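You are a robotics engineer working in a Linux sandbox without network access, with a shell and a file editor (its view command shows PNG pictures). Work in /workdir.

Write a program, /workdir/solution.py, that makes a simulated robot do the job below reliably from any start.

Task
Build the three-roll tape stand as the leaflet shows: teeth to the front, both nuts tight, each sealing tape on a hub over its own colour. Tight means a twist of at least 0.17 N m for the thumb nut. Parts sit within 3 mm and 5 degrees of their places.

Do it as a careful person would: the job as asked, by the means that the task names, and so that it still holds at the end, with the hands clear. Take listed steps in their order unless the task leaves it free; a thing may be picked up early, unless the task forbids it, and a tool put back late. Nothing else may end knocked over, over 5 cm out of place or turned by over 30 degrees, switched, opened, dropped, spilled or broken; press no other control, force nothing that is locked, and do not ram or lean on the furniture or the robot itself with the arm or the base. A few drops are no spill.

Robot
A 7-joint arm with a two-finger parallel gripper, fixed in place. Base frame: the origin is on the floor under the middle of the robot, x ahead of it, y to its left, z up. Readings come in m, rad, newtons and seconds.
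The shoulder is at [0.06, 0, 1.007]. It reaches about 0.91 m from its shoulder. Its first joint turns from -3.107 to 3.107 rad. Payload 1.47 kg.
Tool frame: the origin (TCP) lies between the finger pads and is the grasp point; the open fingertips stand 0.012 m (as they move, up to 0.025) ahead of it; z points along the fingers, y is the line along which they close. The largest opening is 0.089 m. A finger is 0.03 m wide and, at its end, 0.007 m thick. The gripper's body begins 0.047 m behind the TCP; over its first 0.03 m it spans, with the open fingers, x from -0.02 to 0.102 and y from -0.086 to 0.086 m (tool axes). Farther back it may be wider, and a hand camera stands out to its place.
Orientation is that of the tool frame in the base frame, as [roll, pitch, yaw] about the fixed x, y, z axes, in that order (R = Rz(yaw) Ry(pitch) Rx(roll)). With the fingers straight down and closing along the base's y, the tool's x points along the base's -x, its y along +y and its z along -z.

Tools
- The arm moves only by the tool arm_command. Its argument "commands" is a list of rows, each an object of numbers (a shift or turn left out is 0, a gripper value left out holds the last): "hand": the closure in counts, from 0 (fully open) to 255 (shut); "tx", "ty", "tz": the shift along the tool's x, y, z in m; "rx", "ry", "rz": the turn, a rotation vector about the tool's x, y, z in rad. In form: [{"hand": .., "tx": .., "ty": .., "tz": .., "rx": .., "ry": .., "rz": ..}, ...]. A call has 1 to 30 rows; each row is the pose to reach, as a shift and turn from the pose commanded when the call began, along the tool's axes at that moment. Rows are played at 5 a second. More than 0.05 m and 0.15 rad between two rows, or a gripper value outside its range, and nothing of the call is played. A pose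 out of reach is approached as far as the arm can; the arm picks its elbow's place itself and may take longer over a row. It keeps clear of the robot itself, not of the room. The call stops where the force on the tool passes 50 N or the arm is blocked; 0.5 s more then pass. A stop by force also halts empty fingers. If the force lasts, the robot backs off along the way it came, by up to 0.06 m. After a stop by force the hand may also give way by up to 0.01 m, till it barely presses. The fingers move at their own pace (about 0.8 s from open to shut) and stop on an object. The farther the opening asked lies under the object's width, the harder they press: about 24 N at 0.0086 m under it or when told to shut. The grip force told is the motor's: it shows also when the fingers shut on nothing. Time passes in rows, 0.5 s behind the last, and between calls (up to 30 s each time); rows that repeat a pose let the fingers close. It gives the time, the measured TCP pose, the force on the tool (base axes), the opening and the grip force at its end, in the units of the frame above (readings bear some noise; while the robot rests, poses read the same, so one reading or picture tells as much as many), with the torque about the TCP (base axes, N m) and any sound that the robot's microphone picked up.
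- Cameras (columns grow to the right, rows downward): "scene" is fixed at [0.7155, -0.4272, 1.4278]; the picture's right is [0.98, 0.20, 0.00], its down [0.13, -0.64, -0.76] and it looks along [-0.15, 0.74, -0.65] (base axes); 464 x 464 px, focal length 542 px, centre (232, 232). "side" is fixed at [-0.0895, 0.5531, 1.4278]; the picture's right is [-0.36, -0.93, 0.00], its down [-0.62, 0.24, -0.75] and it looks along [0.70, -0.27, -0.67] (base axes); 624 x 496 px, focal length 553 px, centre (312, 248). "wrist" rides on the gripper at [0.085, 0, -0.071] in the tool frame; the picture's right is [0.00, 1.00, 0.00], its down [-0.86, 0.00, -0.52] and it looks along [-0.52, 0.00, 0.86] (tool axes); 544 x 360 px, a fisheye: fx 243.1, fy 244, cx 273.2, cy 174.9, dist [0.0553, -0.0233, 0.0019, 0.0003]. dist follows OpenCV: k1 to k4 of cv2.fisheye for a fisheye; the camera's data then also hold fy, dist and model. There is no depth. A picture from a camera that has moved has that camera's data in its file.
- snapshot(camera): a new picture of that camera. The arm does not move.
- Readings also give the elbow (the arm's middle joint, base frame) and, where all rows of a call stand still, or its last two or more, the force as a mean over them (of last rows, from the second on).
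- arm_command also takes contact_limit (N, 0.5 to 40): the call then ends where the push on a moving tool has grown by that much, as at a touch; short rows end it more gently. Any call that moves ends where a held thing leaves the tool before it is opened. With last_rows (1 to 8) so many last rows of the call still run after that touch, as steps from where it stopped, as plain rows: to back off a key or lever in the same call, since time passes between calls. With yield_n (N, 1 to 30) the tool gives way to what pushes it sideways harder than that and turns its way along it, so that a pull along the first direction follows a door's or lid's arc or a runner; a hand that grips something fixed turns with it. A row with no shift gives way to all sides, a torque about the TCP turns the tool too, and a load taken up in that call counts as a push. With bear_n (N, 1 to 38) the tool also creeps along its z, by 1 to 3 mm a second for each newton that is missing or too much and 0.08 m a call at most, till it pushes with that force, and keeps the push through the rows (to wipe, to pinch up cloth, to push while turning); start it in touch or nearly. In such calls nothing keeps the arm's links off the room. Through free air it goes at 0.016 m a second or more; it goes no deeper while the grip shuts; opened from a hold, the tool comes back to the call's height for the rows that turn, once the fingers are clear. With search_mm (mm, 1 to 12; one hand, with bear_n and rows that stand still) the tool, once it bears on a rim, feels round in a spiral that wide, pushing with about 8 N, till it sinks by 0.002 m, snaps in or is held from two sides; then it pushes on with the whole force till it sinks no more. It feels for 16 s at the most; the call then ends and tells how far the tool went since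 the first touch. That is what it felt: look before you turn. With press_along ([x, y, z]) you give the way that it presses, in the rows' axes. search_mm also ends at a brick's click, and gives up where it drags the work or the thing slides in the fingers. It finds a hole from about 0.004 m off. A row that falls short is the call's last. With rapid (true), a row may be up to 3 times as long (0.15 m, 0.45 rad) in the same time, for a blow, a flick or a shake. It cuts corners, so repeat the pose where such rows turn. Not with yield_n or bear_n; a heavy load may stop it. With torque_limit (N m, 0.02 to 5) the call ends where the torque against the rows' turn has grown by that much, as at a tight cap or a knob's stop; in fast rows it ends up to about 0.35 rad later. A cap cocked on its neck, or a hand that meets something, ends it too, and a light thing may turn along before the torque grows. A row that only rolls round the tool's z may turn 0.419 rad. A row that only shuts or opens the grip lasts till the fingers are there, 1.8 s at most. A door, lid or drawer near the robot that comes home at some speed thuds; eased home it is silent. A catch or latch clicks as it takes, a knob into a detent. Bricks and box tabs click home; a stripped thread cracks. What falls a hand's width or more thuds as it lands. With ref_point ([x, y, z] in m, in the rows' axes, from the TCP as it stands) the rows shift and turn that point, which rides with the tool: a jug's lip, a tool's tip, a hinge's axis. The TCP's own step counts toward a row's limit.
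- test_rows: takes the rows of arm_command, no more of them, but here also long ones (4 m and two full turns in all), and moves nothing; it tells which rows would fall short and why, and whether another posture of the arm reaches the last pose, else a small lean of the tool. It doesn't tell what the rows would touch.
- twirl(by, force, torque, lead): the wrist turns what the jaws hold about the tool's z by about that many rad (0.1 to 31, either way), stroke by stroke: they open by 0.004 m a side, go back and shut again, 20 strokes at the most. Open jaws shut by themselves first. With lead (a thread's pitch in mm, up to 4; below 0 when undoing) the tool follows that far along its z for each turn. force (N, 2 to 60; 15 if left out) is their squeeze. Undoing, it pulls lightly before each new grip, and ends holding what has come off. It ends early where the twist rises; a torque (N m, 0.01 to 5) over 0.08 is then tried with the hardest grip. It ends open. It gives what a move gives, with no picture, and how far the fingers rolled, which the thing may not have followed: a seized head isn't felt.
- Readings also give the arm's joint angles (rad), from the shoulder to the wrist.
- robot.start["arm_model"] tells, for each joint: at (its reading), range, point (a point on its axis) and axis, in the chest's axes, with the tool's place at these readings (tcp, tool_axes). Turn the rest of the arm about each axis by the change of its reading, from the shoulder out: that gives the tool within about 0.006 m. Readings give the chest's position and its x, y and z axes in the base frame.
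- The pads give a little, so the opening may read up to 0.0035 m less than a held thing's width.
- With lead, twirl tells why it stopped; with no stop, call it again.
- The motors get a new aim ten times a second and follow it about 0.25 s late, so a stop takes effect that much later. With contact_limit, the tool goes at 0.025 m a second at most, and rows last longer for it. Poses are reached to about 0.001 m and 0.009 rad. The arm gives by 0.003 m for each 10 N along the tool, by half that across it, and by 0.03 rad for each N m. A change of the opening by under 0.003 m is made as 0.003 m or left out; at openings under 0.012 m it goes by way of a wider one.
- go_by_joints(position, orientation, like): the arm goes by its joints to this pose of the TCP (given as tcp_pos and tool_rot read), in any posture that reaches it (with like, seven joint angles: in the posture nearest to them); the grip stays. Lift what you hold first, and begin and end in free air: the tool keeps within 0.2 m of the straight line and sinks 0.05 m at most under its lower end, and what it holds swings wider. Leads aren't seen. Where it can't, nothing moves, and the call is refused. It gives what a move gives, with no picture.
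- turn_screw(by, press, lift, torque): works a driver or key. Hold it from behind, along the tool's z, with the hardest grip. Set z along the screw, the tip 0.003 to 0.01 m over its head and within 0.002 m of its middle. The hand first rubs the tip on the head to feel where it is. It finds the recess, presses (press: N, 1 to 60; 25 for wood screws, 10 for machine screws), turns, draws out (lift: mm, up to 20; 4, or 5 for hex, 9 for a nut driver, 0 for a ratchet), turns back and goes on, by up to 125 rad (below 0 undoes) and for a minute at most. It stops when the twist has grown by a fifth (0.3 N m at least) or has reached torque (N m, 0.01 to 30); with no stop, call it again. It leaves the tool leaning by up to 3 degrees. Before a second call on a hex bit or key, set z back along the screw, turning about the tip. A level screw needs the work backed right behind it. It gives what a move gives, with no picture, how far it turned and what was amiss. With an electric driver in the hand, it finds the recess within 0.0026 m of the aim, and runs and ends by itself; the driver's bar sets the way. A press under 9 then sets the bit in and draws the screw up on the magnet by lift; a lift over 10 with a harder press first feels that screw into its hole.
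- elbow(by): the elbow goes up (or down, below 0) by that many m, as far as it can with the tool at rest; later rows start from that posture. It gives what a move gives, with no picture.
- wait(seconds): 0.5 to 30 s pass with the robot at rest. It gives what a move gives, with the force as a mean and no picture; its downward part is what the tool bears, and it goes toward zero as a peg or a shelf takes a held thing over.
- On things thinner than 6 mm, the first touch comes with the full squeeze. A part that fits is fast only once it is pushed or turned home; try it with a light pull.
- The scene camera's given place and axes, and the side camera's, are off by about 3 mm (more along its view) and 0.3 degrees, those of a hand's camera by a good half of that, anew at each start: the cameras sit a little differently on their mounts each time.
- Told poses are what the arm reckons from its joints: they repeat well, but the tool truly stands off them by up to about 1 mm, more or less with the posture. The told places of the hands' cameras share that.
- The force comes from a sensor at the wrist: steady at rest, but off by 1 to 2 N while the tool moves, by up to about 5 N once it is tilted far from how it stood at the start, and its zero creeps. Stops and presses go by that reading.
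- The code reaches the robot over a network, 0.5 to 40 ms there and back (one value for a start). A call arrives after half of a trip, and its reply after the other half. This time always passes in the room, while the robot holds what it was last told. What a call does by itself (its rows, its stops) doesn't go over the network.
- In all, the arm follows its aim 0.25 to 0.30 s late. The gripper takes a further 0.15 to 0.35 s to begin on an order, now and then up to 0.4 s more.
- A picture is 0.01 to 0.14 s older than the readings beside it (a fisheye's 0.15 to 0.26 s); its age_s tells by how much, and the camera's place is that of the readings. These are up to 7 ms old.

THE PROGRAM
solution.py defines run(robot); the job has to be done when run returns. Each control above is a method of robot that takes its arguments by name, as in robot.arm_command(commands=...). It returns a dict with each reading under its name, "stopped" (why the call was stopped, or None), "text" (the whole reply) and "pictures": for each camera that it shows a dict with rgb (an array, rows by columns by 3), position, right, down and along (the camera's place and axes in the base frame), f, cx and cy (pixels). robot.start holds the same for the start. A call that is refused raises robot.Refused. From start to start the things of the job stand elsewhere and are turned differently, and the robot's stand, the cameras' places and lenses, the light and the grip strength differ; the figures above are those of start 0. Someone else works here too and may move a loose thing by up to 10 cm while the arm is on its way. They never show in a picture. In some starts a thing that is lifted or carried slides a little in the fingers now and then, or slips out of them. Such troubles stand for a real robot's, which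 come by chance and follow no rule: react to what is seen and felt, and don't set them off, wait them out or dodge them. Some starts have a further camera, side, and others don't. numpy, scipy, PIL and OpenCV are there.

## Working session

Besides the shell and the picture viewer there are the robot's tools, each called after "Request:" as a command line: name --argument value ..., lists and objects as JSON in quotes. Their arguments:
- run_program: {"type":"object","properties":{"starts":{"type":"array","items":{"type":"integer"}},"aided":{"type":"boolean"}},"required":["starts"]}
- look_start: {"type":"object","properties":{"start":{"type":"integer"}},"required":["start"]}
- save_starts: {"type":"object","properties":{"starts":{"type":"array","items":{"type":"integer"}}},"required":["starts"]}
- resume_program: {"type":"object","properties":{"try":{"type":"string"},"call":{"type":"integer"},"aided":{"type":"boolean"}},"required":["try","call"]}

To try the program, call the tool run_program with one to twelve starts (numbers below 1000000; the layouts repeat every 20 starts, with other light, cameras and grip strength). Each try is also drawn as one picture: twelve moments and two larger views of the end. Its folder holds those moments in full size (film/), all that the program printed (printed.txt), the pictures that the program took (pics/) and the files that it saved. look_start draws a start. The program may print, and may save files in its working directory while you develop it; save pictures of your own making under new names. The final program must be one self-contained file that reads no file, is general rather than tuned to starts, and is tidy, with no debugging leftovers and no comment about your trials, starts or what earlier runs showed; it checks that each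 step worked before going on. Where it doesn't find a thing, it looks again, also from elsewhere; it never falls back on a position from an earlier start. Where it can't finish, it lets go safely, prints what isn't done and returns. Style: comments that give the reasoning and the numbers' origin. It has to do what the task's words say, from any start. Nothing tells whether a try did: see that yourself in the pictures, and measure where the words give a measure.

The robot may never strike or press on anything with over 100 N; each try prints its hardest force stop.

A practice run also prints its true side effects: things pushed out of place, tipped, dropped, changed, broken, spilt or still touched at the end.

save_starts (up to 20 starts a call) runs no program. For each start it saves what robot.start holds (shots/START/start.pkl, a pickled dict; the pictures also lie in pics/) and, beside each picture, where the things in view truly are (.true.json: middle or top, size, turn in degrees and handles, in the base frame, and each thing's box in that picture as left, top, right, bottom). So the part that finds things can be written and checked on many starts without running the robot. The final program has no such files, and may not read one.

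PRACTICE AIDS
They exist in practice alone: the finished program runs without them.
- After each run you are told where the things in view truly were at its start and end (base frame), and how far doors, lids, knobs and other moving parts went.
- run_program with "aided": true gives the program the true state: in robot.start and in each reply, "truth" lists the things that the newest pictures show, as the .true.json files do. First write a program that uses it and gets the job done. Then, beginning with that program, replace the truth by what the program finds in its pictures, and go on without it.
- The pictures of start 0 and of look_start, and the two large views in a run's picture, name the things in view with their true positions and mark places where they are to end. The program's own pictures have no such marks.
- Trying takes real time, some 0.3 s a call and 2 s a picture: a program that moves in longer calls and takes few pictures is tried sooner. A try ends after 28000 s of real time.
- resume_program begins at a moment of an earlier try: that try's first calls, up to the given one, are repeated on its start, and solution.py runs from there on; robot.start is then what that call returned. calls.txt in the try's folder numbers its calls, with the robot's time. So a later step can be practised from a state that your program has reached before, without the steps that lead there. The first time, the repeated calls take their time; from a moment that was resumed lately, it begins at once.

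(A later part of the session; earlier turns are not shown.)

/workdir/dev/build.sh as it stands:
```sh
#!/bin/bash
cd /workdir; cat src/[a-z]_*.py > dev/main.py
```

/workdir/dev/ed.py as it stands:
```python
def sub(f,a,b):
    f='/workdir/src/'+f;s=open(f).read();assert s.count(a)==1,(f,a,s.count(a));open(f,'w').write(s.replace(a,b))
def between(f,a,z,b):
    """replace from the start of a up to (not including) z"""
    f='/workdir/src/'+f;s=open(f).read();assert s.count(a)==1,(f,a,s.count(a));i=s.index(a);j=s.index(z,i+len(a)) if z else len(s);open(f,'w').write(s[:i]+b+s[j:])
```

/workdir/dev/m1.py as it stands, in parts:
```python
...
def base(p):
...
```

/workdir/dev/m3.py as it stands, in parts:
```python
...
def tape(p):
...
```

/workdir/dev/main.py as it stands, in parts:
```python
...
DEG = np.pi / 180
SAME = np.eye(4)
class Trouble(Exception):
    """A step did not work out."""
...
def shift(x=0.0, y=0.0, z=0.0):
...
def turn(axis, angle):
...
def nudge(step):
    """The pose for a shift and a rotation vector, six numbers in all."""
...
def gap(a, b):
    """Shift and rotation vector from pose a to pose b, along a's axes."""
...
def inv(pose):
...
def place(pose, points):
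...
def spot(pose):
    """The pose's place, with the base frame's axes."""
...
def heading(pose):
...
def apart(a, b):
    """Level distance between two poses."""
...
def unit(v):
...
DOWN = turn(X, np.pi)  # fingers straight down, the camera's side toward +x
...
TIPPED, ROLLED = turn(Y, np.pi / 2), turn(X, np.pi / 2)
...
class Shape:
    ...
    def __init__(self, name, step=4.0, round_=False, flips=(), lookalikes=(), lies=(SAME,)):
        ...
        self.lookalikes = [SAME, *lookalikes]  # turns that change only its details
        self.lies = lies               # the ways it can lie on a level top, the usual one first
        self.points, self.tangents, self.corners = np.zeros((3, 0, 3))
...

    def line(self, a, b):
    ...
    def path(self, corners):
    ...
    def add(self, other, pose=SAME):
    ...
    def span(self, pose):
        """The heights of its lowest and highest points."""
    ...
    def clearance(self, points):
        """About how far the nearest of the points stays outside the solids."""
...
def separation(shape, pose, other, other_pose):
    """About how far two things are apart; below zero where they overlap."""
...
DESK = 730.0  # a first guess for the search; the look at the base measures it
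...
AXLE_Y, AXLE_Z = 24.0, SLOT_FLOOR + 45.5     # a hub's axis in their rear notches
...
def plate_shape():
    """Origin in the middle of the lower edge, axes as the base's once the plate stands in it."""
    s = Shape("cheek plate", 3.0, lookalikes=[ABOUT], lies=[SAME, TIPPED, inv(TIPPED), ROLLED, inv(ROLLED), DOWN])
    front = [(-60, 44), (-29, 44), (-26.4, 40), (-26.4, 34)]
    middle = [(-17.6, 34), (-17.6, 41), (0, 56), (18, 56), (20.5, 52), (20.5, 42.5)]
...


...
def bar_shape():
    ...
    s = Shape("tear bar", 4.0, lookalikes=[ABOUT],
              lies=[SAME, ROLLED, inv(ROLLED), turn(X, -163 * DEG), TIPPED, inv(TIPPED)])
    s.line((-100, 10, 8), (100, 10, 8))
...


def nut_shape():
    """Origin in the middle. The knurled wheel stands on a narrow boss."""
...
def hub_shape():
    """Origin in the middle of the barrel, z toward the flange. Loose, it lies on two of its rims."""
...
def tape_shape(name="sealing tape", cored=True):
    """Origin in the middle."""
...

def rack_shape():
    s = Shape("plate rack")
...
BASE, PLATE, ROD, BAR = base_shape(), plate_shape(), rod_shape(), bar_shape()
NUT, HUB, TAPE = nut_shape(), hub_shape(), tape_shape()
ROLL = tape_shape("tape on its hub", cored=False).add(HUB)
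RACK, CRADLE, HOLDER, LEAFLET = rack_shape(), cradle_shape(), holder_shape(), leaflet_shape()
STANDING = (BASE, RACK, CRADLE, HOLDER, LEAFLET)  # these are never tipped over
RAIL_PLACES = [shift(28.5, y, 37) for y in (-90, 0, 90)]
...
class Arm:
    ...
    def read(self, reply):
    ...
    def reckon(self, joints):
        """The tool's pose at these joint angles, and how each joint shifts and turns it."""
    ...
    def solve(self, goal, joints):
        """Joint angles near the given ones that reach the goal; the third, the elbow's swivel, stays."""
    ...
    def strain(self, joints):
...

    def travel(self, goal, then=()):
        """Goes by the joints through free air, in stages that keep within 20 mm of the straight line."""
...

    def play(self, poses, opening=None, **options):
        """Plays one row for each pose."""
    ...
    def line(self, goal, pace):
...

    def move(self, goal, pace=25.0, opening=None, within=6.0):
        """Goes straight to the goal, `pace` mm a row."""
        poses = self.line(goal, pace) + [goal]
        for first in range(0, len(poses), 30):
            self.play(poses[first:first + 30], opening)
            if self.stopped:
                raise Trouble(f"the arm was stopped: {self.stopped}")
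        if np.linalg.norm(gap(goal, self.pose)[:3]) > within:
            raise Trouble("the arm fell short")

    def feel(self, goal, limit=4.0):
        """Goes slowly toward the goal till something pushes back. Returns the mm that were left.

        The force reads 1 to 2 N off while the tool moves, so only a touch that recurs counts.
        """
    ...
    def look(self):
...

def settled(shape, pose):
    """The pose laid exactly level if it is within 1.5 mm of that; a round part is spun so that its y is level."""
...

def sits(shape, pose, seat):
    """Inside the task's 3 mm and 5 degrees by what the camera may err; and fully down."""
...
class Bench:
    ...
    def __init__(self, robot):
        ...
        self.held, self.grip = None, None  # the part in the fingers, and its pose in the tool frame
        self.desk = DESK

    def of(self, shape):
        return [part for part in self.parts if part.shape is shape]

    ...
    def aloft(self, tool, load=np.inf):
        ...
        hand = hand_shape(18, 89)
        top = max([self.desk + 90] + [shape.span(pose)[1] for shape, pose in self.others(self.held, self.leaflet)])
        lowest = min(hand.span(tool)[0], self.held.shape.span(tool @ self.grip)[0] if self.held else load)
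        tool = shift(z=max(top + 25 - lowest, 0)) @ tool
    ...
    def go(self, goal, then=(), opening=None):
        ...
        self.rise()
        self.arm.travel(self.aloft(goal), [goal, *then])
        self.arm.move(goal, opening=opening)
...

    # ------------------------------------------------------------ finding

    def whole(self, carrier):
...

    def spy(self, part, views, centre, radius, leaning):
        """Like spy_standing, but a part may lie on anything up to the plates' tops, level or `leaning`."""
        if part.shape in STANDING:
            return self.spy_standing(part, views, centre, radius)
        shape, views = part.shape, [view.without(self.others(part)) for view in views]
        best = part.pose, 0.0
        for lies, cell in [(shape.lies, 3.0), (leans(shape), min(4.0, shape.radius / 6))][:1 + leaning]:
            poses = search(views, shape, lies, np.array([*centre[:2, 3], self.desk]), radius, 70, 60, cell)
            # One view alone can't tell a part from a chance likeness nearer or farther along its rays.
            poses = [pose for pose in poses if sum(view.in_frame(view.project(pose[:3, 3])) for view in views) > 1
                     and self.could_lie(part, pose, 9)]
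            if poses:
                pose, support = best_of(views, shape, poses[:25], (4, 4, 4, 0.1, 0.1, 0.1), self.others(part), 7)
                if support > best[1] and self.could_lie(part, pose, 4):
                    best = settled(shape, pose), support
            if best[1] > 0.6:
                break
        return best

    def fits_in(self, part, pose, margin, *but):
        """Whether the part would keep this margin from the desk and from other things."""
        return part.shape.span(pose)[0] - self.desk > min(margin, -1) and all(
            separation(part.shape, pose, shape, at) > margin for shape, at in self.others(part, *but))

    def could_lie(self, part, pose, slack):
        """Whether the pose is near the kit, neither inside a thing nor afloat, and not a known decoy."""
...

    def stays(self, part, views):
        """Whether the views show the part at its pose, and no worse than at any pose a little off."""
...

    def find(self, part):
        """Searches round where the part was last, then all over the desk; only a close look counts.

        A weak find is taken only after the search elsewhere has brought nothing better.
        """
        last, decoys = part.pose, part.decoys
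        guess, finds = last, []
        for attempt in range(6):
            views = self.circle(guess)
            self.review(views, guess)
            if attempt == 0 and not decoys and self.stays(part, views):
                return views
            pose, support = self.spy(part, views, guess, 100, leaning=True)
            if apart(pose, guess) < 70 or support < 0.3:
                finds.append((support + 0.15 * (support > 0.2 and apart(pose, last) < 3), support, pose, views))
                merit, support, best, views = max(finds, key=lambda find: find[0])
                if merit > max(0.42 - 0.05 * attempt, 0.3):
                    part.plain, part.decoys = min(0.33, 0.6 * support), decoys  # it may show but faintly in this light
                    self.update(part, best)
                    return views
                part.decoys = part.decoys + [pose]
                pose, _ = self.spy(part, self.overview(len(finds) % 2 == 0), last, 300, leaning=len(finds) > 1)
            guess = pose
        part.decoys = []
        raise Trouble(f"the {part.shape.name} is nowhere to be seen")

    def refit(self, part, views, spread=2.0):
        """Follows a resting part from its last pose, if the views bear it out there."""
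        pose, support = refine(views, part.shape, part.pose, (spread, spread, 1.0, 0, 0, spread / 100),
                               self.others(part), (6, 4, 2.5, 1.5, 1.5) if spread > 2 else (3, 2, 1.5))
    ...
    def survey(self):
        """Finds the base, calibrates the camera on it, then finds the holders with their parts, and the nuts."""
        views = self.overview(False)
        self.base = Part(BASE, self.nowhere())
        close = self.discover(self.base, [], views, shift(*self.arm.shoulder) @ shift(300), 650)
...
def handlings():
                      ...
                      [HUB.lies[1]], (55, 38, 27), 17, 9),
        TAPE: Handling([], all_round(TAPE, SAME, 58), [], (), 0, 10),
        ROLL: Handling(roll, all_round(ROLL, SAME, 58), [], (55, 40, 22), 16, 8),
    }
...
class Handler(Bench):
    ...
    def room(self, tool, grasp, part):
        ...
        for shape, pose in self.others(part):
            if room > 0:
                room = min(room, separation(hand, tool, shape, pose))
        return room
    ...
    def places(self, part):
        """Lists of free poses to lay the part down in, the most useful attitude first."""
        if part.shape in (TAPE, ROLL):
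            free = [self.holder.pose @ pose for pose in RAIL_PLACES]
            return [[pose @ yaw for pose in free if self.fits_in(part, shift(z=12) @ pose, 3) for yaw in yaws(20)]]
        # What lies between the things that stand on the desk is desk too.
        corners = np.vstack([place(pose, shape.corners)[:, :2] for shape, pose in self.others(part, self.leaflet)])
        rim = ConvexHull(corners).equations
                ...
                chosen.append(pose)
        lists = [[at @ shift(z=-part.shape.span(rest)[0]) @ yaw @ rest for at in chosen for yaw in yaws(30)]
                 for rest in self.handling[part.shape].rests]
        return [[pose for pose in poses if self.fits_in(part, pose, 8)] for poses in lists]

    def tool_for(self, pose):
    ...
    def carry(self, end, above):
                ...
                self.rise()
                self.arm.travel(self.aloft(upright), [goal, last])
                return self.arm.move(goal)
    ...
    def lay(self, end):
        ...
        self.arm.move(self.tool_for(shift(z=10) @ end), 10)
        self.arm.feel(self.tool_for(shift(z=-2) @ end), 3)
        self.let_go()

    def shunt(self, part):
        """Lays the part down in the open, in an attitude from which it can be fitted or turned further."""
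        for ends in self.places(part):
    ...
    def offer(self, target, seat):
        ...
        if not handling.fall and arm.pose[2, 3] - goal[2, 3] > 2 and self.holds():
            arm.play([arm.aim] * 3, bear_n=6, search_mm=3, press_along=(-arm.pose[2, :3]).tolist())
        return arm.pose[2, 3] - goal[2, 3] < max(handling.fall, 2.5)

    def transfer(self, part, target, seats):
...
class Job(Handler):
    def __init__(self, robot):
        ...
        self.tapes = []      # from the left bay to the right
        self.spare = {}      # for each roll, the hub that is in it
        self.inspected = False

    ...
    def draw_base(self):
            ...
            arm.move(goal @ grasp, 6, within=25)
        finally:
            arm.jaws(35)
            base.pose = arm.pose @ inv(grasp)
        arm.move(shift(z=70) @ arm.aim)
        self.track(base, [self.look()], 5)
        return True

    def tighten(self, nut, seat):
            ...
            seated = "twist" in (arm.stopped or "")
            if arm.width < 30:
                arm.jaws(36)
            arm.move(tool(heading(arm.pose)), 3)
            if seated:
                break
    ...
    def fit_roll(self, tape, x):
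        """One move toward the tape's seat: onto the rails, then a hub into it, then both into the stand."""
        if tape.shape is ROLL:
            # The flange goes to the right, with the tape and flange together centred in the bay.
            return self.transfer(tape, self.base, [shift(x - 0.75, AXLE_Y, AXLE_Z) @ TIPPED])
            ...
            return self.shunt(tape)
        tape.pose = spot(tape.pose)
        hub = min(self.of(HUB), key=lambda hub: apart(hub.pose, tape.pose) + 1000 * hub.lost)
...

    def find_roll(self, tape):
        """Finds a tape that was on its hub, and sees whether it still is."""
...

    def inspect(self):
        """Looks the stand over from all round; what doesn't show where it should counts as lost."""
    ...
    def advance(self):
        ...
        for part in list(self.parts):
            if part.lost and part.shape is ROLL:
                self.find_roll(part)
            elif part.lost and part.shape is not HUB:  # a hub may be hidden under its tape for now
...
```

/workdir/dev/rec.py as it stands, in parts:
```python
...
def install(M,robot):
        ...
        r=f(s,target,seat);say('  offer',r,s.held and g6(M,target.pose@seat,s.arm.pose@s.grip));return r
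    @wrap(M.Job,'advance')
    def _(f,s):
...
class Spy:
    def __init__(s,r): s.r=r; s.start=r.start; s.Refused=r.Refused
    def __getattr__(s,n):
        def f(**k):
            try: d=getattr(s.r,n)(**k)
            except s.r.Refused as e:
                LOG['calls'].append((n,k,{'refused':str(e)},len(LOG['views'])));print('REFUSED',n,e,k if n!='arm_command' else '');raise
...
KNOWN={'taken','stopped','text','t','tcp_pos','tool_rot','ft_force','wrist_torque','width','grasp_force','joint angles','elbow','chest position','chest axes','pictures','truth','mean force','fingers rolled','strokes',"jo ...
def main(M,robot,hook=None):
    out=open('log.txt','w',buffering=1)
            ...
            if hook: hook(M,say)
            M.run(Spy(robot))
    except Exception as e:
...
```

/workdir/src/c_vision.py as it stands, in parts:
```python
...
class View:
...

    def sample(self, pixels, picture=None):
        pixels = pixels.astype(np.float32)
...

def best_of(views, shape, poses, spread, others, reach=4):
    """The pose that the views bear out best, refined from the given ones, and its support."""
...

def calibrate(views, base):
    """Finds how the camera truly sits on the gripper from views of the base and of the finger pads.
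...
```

View /workdir/v/a.png

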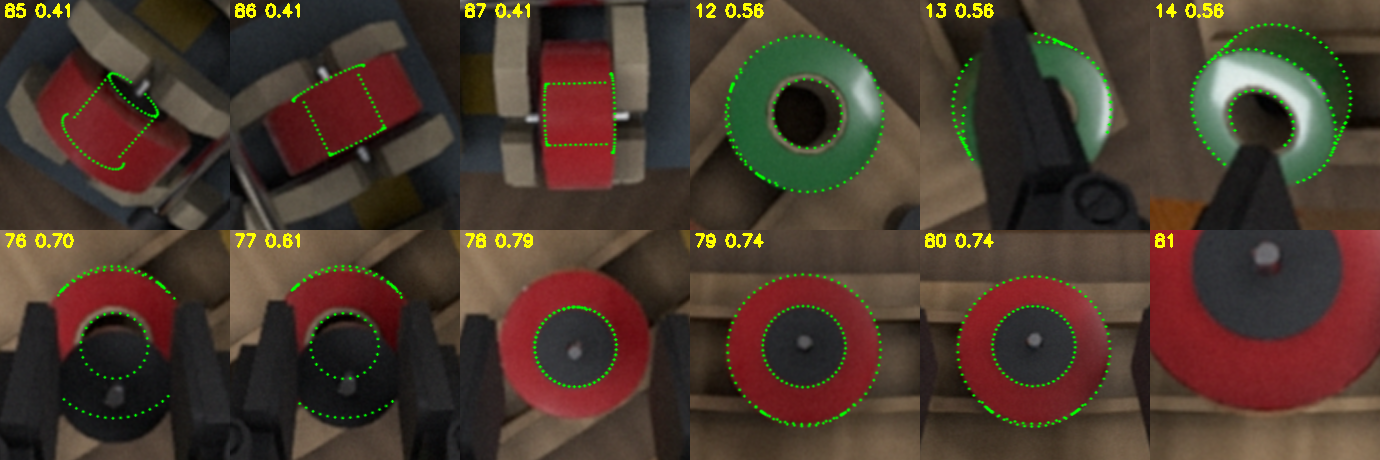

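```bash
cd /workdir/dev && cp -r ../src ../old/src_022 && python - <<'E'
from ed import *
# ---- arm
between('d_arm.py','    def travel(self','    def play(self','''    def stages(self, goal, end, count, aloft):
        """Poses and joint angles on the straight line to the goal, turned as the joints turn them."""
        origin = self.pose[:3, 3]
        for share in np.arange(1, count) / count:
            like = self.joints + share * (end - self.joints)
            swung = self.reckon(like)[0]
            for stage in map(aloft, (shift(*origin + share * (goal[:3, 3] - origin) - swung[:3, 3]) @ swung, swung)):
                joints = self.solve(stage, like)
                if self.strain(joints) < np.inf:
                    yield stage, joints
                    break
        yield goal, end

    def travel(self, goal, then, aloft):
        """Goes by the joints, in stages so short that the tool keeps near the straight line.

        `aloft` raises a pose clear of all things; the tool may sink 12 mm under that as it tilts.
        """
        end, _ = self.posture(goal, then, near=True)
        if end is None:
            raise Trouble("a pose is out of reach")

        def true(first, second, share):
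            pose = self.reckon(first[1] + share * (second[1] - first[1]))[0]
            on_line = first[0] + share * (second[0] - first[0])
            return np.linalg.norm((pose - on_line)[:3, 3]) < 25 and (aloft(pose) - pose)[2, 3] < 12

        for count in (1, 2, 3, 4, 6, 9):
            stages = [(self.pose, self.joints), *self.stages(goal, end, count, aloft)]
            if all(true(*pair, share) for pair in zip(stages, stages[1:]) for share in (0.25, 0.5, 0.75)):
                break
        for stage, joints in stages[1:]:
            if not self.swing(stage, joints):
                self.move(stage)
            if self.stopped:
                raise Trouble(f"the arm was stopped on its way: {self.stopped}")

    def swing(self, goal, joints):
        try:
            return self.read(self.robot.go_by_joints(
                position=(goal[:3, 3] / 1000).tolist(), like=joints.tolist(),
                orientation=Rotation.from_matrix(goal[:3, :3]).as_euler("xyz").tolist()))
        except self.robot.Refused:
            return None

    def anchor(self):
        """Commands the pose that the tool truly has; after a push or a drag the two are up to 10 mm apart."""
        self.swing(self.pose, self.joints)

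''')
between('d_arm.py','    def move(self','    def feel(self','''    def move(self, goal, pace=25.0, opening=None, within=6.0):
        """Goes straight to the goal, `pace` mm a row."""
        for _ in range(2):
            poses = self.line(goal, pace) + [goal]
            for first in range(0, len(poses), 30):
                self.play(poses[first:first + 30], opening)
                if self.stopped:
                    raise Trouble(f"the arm was stopped: {self.stopped}")
            if np.linalg.norm(gap(goal, self.pose)[:3]) < within:
                return
            self.anchor()
        raise Trouble("the arm fell short")

''')
# ---- vision
sub('c_vision.py','''    def sample(self, pixels''','''    def since(self, old):
        """This view, heeding next to nothing but what has changed since an old one from the same pose."""
        now, before = (np.log(view.smooth + 15) for view in (self, old))
        now -= np.median(now - before, axis=(0, 1))
        near = np.ones((5, 5))  # the pose repeats to a pixel or two
        changed = np.maximum(now - cv2.dilate(before, near), cv2.erode(before, near) - now).max(2) > 0.12
        changed = cv2.morphologyEx(changed.astype(np.float32), cv2.MORPH_OPEN, np.ones((2, 2)))
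        view = copy.copy(self)
        view.heeded = cv2.dilate(changed, np.ones((9, 9))).clip(0.01)
        return view

    def sample(self, pixels''')
between('c_vision.py','def best_of(','def calibrate(','''def shortlist(views, shape, poses, spread, others, reach=4):
    """Refines all the poses roughly, and the best four with their lookalikes finely. Returns poses and supports."""
    rough = [refine(views, shape, pose, spread, others, (reach, 4, 2.5)) for pose in poses]
    return [refine(views, shape, pose @ alike, spread, others)
            for pose, _ in sorted(rough, key=lambda fit: -fit[1])[:4] for alike in shape.lookalikes]


def best_of(views, shape, poses, spread, others):
    return max(shortlist(views, shape, poses, spread, others), key=lambda fit: fit[1])


''')
sub('b_shapes.py','lies=[SAME, TIPPED, inv(TIPPED), ROLLED, inv(ROLLED), DOWN])\n    front','lies=[SAME, TIPPED, inv(TIPPED)])\n    front')
sub('b_shapes.py','lies=[SAME, ROLLED, inv(ROLLED), turn(X, -163 * DEG), TIPPED, inv(TIPPED)])','lies=[SAME, ROLLED, inv(ROLLED), turn(X, -163 * DEG)])')
sub('b_shapes.py','# the ways it can lie on a level top, the usual one first','# the ways it comes to lie on a level top')
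# ---- bench
between('e_job.py','def settled(','def sits(','''def spun(shape, pose):
    """The same attitude; a round part is spun about its axis so that its y is level."""
    return pose @ turn(Z, np.arctan2(-pose[2, 1], -pose[2, 0])) if shape.round else pose


def levelled(shape, pose):
    """The pose tipped into the nearest attitude in which the part can rest on a level top."""
    pose = spun(shape, pose)
    ups = [pose[:3, :3] @ lie[2, :3] for lie in (*shape.lies, SAME, DOWN, ROLLED, inv(ROLLED))]
    up = max(ups, key=lambda up: up[2])
    middle = shift(*place(pose, shape.corners.mean(0)))
    return middle @ turn(unit(np.cross(up, Z)), np.arccos(min(up[2], 1))) @ inv(middle) @ pose


''')
sub('e_job.py','''        self.desk = DESK

''','''        self.desk = DESK
        self.panorama = []                 # the first views of the whole desk

''')
sub('e_job.py','''        top = max([self.desk + 90] + [shape.span(pose)[1] for shape, pose in self.others(self.held, self.leaflet)])
''','''        tops = [part.shape.span(part.pose)[1] for part in self.parts if part not in (self.held, self.leaflet)]
        top = self.desk + np.clip(max(tops, default=0) - self.desk, 90, 125)  # nothing stands taller than a plate on end
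''')
sub('e_job.py','self.arm.travel(self.aloft(goal), [goal, *then])','self.arm.travel(self.aloft(goal), [goal, *then], self.aloft)')
between('e_job.py','    def spy(self','    def fits_in(','''    def spy(self, part, views, centre, radius, leaning):
        """Like spy_standing, but a part may lie on anything up to the plates' tops, level or `leaning`."""
        if part.shape in STANDING:
            return self.spy_standing(part, views, centre, radius)
        shape, others = part.shape, self.others(part)
        views = [view.without(others) for view in views]
        fits = [(part.pose, 0.0)]
        for lies, cell in [(shape.lies, 3.0), (leans(shape), min(4.0, shape.radius / 6))][:1 + leaning]:
            poses = [part.pose] + search(views, shape, lies, np.array([*centre[:2, 3], self.desk]), radius, 70, 60, cell)
            # One view alone can't tell a part from a chance likeness nearer or farther along its rays.
            poses = [pose for pose in poses if sum(view.in_frame(view.project(pose[:3, 3])) for view in views) > 1
                     and self.credit(part, pose, 9) > 0]
            for pose, support in shortlist(views, shape, poses[:25], (4, 4, 4, 0.1, 0.1, 0.1), others, 7):
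                # A free fit is often 10 degrees off, and with its two more freedoms it scores a little too well.
                level, borne = refine(views, shape, levelled(shape, pose), (2, 2, 2, 0, 0, 0.05), others)
                fits += [(level, borne * self.credit(part, level, 3)),
                         (pose, 0.87 * support * self.credit(part, pose, 4, leaning=True))]
            if max(support for _, support in fits) > 0.6:
                break
        pose, support = max(fits, key=lambda fit: fit[1])
        return spun(shape, pose), support

''')
between('e_job.py','    def could_lie(','    def stays(','''    def credit(self, part, pose, slack, leaning=False):
        """How far to believe in a pose: not at all inside a thing, far off or at a decoy; less if nothing bears it."""
        hollow = [self.base, *self.of(RACK), *self.of({HUB: TAPE, TAPE: HUB}.get(part.shape))]  # modelled as solid
        away = min(shape.clearance(place(inv(at), [pose[:3, 3]])) for shape, at in self.others(part, self.leaflet))
        if away > 180 or not self.fits_in(part, pose, -slack, *hollow) or any(apart(pose, at) < 8 for at in part.decoys):
            return 0.0
        gaps = [separation(part.shape, pose, shape, at) for shape, at in self.others(part)]
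        return 1.0 if min(gaps + [] if leaning else gaps + [part.shape.span(pose)[0] - self.desk]) < slack else 0.65

''')
sub('e_job.py','min(gaps + [] if leaning else gaps + [part.shape.span(pose)[0] - self.desk]) < slack','min(gaps + (not leaning) * [part.shape.span(pose)[0] - self.desk]) < slack')
between('e_job.py','    def find(self','    def refit(','''    def find(self, part):
        """Searches round where the part was last, then all over the desk; only a close look counts.

        A weak find is taken only after the search elsewhere has brought nothing better.
        """
        last, decoys = part.pose, part.decoys
        guess, finds = last, []
        for attempt in range(7):
            views = self.circle(guess)
            if part.shape not in STANDING:
                self.review(views, guess)
            if attempt == 0 and not decoys and self.stays(part, views):
                return views
            pose, support = self.spy(part, views, guess, 100 if attempt else 160, leaning=True)
            if apart(pose, guess) < 70 or support < 0.25:
                finds.append((support + 0.15 * (support > 0.2 and apart(pose, last) < 3), support, pose, views))
                merit, support, best, views = max(finds, key=lambda find: find[0])
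                if merit > max(0.45 - 0.05 * len(finds), 0.27):
                    part.plain, part.decoys = min(0.33, 0.6 * support), decoys  # it may show but faintly in this light
                    self.update(part, best)
                    return views
                part.decoys = part.decoys + [pose]
                views = self.changes() if len(finds) % 2 else self.overview(True)
                pose, _ = self.spy(part, views, last, 300, leaning=len(finds) > 2)
            guess = pose
        part.decoys = []
        raise Trouble(f"the {part.shape.name} is nowhere to be seen")

''')
sub('e_job.py','''    # ------------------------------------------------------------ finding
''','''    def changes(self):
        """Takes the first views of the whole desk again, to heed only what is new in them."""
        views = []
        for old in self.panorama:
            self.go(old.tool, opening=None if self.held else 89)
            views.append(self.look().since(old))
        return views

    # ------------------------------------------------------------ finding
''')
sub('e_job.py','''        views = self.overview(False)
        self.base''','''        self.panorama = self.overview(False)
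        views = list(self.panorama)
        self.base''')
# ---- job
sub('g_job.py','''            if room > 0:
                room = min(room, separation''','''            if room > -1:
                room = min(room, separation''')
sub('g_job.py','''                if room > 0:
                    cost''','''                if room > -1:  # the models are no finer than that
                    cost''')
sub('g_job.py','''        if part.shape in (TAPE, ROLL):
            free = [self.holder.pose @ pose for pose in RAIL_PLACES]
            return [[pose @ yaw for pose in free if self.fits_in(part, shift(z=12) @ pose, 3) for yaw in yaws(20)]]
''','''        if part.shape in (TAPE, ROLL):
            rails = [self.holder.pose @ pose for pose in RAIL_PLACES]
            yield [pose @ yaw @ flip for pose in rails if self.fits_in(part, shift(z=12) @ pose, 3)
                   for yaw in yaws(20) for flip in part.shape.flips]
''')
sub('g_job.py','''        lists = [[at @ shift(z=-part.shape.span(rest)[0]) @ yaw @ rest for at in chosen for yaw in yaws(30)]
                 for rest in self.handling[part.shape].rests]
        return [[pose for pose in poses if self.fits_in(part, pose, 8)] for poses in lists]
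''','''        for rest in self.handling[part.shape].rests:
            poses = [at @ shift(z=-part.shape.span(rest)[0]) @ yaw @ rest for at in chosen for yaw in yaws(30)]
            yield [pose for pose in poses if self.fits_in(part, pose, 8)]
''')
sub('f_grasps.py','all_round(TAPE, SAME, 58), [], ()','all_round(TAPE, SAME, 58), [SAME], ()')
sub('f_grasps.py','all_round(ROLL, SAME, 58), [], (55','all_round(ROLL, SAME, 58), [SAME], (55')
sub('g_job.py','self.arm.travel(self.aloft(upright), [goal, last])','self.arm.travel(self.aloft(upright), [goal, last], self.aloft)')
sub('g_job.py','''        self.arm.feel(self.tool_for(shift(z=-2) @ end), 3)
        self.let_go()
''','''        self.arm.feel(self.tool_for(shift(z=-2) @ end), 3)
        part = self.held
        self.let_go()
        part.pose = end
''')
sub('g_job.py','''press_along=(-arm.pose[2, :3]).tolist())
''','''press_along=(-arm.pose[2, :3]).tolist())
            arm.anchor()
''')
sub('g_job.py','''        finally:
            arm.jaws(35)
            base.pose = arm.pose @ inv(grasp)
''','''        finally:
            arm.anchor()
            base.pose = arm.pose @ inv(grasp)
            base.pose = shift(*base.pose[:2, 3], self.desk) @ turn(Z, heading(base.pose))
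            arm.jaws(35)
''')
sub('g_job.py','''            if arm.width < 30:
                arm.jaws(36)
''','''            if arm.width < 30:
                arm.jaws(36)
            arm.anchor()
''')
sub('g_job.py','''        self.spare = {}      # for each roll, the hub that is in it
''','')
between('g_job.py','        if tape.shape is ROLL:\n            # The flange','        tape.pose = spot(tape.pose)','''        if tape.shape is ROLL and tape.pose[2, 2] > 0.9:
            # The flange goes to the right, with the tape and flange together centred in the bay.
            return self.transfer(tape, self.base, [shift(x - 0.75, AXLE_Y, AXLE_Z) @ TIPPED])
        if tape.shape is ROLL or abs(tape.pose[2, 2]) < 0.995 or abs(tape.pose[2, 3] - self.desk - 37) > 3:
            return self.shunt(tape)
''')
between('g_job.py','    def find_roll(','    def inspect(','''    def find_tape(self, tape):
        """Finds a tape and, if a hub is missing, sees whether that is in it."""
        last = tape.pose
        if tape.shape is ROLL:
            self.parts.append(Part(HUB, last, lost=True))
        tape.shape = TAPE
        views = self.find(tape)
        hub = next((hub for hub in self.of(HUB) if hub.lost), None)

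        def support(shape, pose):
            return refine(views, shape, pose, (0.5, 0.5, 0.5, 0.01, 0.01, 0.01), self.others(tape), (2.5, 1.5))[1]

        # A flange hides the core's edge and adds its own. On a level top it stands 8 mm proud.
        fits = [(max(support(roll_shape(proud), pose) for proud in (0, 4, 8)) + 0.02 * pose[:3, 2] @ last[:3, 2], pose)
                for pose in (tape.pose, tape.pose @ DOWN) if pose[2, 2] > -0.3]
        merit, pose = max(fits, key=lambda fit: fit[0])
        # The faces of a tape on its rim may not show; it keeps its hub till it is seen lying flat without one.
        if hub and merit + 0.1 * (pose[2, 2] < 0.5) > support(TAPE, tape.pose):
            self.parts.remove(hub)
            tape.shape, tape.pose = ROLL, spun(ROLL, pose)
        elif hub and apart(hub.pose, last) < 1:
            hub.pose = tape.pose

''')
sub('g_job.py','''            if part.lost and part.shape is ROLL:
                self.find_roll(part)''','''            if part.lost and part in self.tapes:
                self.find_tape(part)''')
sub('b_shapes.py','''def rack_shape():''','''def roll_shape(proud=0):
    return tape_shape("tape on its hub", cored=False).add(HUB, shift(z=proud))


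def rack_shape():''')
sub('b_shapes.py','''NUT, HUB, TAPE = nut_shape(), hub_shape(), tape_shape()
ROLL = tape_shape("tape on its hub", cored=False).add(HUB)
''','''NUT, HUB, TAPE = nut_shape(), hub_shape(), tape_shape()
ROLL = roll_shape()
''')
E
sh build.sh; python -c "import main"; grep -n "settled\|could_lie" main.py
```

```text
(no output)
```

```bash
cd /workdir/dev && python - <<'E'
from ed import *
sub('g_job.py',"hub = next((hub for hub in self.of(HUB) if hub.lost), None)","hub = next((hub for hub in reversed(self.of(HUB)) if hub.lost), None)")
sub('e_job.py','''            poses = [pose for pose in poses if sum(view.in_frame(view.project(pose[:3, 3])) for view in views) > 1
                     and self.credit(part, pose, 9) > 0]
            for pose, support in shortlist(views, shape, poses[:25], (4''','''            poses = [pose for pose in poses if sum(view.in_frame(view.project(pose[:3, 3])) for view in views) > 1]
            poses.sort(key=lambda pose: -self.credit(part, pose, 9))
            for pose, support in shortlist(views, shape, poses[:25], (4''')
E
sh build.sh
cat > t10.py <<'E'
"""re-runs the logged searches of loose parts"""
from sim import *
import time
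def truth(L,c,part,pose):
    T=[t for k in [k for k in L['calls'] if k[0]=='snapshot'][c['views'][0]:c['views'][-1]+1] for t in k[2].get('truth',[]) if t['name']==part.shape.name]
    cc=part.shape.corners;cc=place(pose,(cc.min(0)+cc.max(0))/2)
    if not T: return ''
    t=min(T,key=lambda t:np.linalg.norm(np.array(t['centre'])*1000-cc));return (cc-np.array(t['centre'])*1000).round(),t['tilt']
if __name__=='__main__':
  for a in sys.argv[1:]:
    run,ks=a.split(':');L=load(run)
    for k in (eval(f'[{ks}]') if ks else range(6,len(L['spies']))):
        j,part,V,c=spy_case(L,k,int(run.split('start')[1]));t=time.time()
        if part.shape in STANDING: continue
        pose,q=j.spy(part,V,c['centre'],c['radius'],**c['k']);p0,q0=c['found']
        print(run,k,part.shape.name,'r',c['radius'],'old %.2f'%q0,truth(L,c,part,p0),'new %.2f'%q,pose[:3,3].round(),pose[2,:3],truth(L,c,part,pose),'%.0fs'%(time.time()-t),flush=True)
E
for r in 022_start22 022_start28 022_start30 022_start26 022_start27 022_start32 022_start34; do echo $r; grep -c "] spy" /workdir/runs/$r/log.txt; done
(python t10.py 022_start22:6,7,8,9,10 022_start30:6,7,8 > /tmp/a.txt 2>&1 &  python t10.py 022_start28:6,7,8,9,10,11,12,13 > /tmp/b.txt 2>&1; wait); cat /tmp/a.txt /tmp/b.txt
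```

```text
022_start22
162
022_start28
17
022_start30
10
022_start26
6
022_start27
6
022_start32
6
022_start34
6
022_start22 10 cheek plate r 100 old 0.52 (array([ 0., -1.,  1.]), 5) new 0.54 [546. 396. 744.] [0. 0. 1.] (array([ 0., -0.,  0.]), 0) 8s
022_start30 6 guide rod r 100 old 0.56 (array([-1., -1., -1.]), 45) new 0.49 [177. 423. 752.] [-1.    0.    0.04] (array([-1., -1., -1.]), 45) 4s
022_start30 7 thumb nut r 100 old 0.65 (array([ 1., -0.,  0.]), 0) new 0.61 [467. 132. 737.] [-0. -0.  1.] (array([-0., -0.,  0.]), 0) 2s
022_start30 8 sealing tape r 100 old 0.57 (array([-0.,  0.,  0.]), 0) new 0.55 [653. 150. 768.] [-0.  0.  1.] (array([-0.,  1.,  1.]), 0) 3s
022_start28 6 cheek plate r 100 old 0.63 (array([1., 1., 0.]), 90) new 0.55 [590. 430. 747.] [ 0.98 -0.18  0.01] (array([1., 1., 0.]), 90) 9s
022_start28 7 cheek plate r 100 old 0.71 (array([1., 1., 0.]), 90) new 0.62 [590. 430. 748.] [ 0.98 -0.18 -0.01] (array([1., 1., 0.]), 90) 3s
022_start28 8 cheek plate r 100 old 0.27 (array([-71.,  85., -29.]), 90) new 0.31 [568. 378. 791.] [ 0. -1. -0.] (array([ 1., -0.,  1.]), 90) 8s
022_start28 9 cheek plate r 300 old 0.67 (array([-297.,  -32.,    5.]), 90) new 0.44 [588. 347. 756.] [ 0.95 -0.32 -0.01] (array([2., 2., 1.]), 90) 5s
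022_start28 10 cheek plate r 100 old 0.37 (array([-389.,   51.,    6.]), 90) new 0.33 [323. 240. 740.] [-1.  0.  0.] (array([-219.,  -71.,  -15.]), 90) 9s
022_start28 11 cheek plate r 100 old 0.00 (array([-19.,  34.,  35.]), 90) new 0.26 [280. 291. 785.] [-0. -0. -1.] (array([-282.,  -40.,    2.]), 90) 9s
022_start28 12 cheek plate r 300 old 0.49 (array([0., 2., 1.]), 90) new 0.42 [587. 347. 757.] [ 0.95 -0.32 -0.01] (array([0., 2., 1.]), 90) 21s
022_start28 13 cheek plate r 100 old 0.66 (array([1., 0., 1.]), 90) new 0.59 [588. 345. 756.] [ 0.94 -0.33 -0.02] (array([1., 0., 1.]), 90) 10s
```

```bash
cd /workdir/dev && python - <<'E'
s=open('rec.py').read()
s=s.replace('''        def f(**k):
            try: d=''','''        def f(**k):
            if time.time()-s.t0>s.cap: raise TimeoutError('real time cap')
            try: d=''')
s=s.replace("def __init__(s,r): s.r=r;","def __init__(s,r,cap): s.t0=time.time();s.cap=cap;s.r=r;")
s=s.replace("def main(M,robot,hook=None):","def main(M,robot,hook=None,cap=1800):").replace("M.run(Spy(robot))","M.run(Spy(robot,cap))")
s=s.replace('''    @wrap(M.Job,'advance')''','''    @wrap(M.Job,'find_tape')
    def _(f,s,tape):
        f(s,tape);say('tape is',tape.shape.name,tape.pose[:3,3].round(),tape.pose[2,:3].round(2))
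    @wrap(M.Job,'advance')''')
open('rec.py','w').write(s)
E
cat > drops.py <<'E'
"""Development harness: opens the fingers on the way now and then, to practise the recoveries."""
import numpy as np,time,os
def make(chances,stop_after=None,skip_nuts=False,most=4):
    def hook(M,say):
        rng=np.random.default_rng(int(time.time()*1000)%2**31+os.getpid());done=[]
        carry=M.Handler.carry
        def c(s,end,above):
            p=s.held;a=s.arm
            if p not in done and len(done)<most and M.apart(end,p.pose)>60 and rng.random()<chances.get(p.shape.name,0):
                done.append(p);f=rng.uniform(0,1.1);goal=s.aloft(s.tool_for(M.shift(z=above)@end))
                def at(f):
                    f=min(f,1);g=M.gap(a.pose,goal);P=a.pose@M.nudge(g*f);P[:3,3]=a.pose[:3,3]+f*(goal[:3,3]-a.pose[:3,3]);return s.aloft(P)
                P,Q=at(f),at(f+rng.uniform(0,90)/M.apart(a.pose,goal))
                try:
                    s.go(P)
                except M.Trouble as e:
                    say('harness',e);return carry(s,end,above)
                a.jaws(min(s.grasp.width+25,89));a.rest();a.jaws(0)
                say('DROP',p.shape.name,'f %.2f'%f,(a.pose@s.grip)[:3,3].round())
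                try: s.go(Q)
                except M.Trouble: pass
                raise M.Trouble('dropped on purpose')
            return carry(s,end,above)
        M.Handler.carry=c
        missing=M.Job.missing
        def m(s):
            L=missing(s)
            if skip_nuts: L=[x for x in L if 'nut' not in x[0]]
            if stop_after: L=[x for x in L if any(n in x[0] for n in stop_after)]
            return L
        M.Job.missing=m
    return hook
E
cat > ../solution.py <<'E'
import sys
sys.path.insert(0,'/workdir/dev')
import rec,main,drops
def run(robot): rec.main(main,robot,drops.make({'cheek plate':0.45,'guide rod':1.0},stop_after=('plate','rod','bar'),most=3),cap=1500)
E
```

```text
(no output)
```

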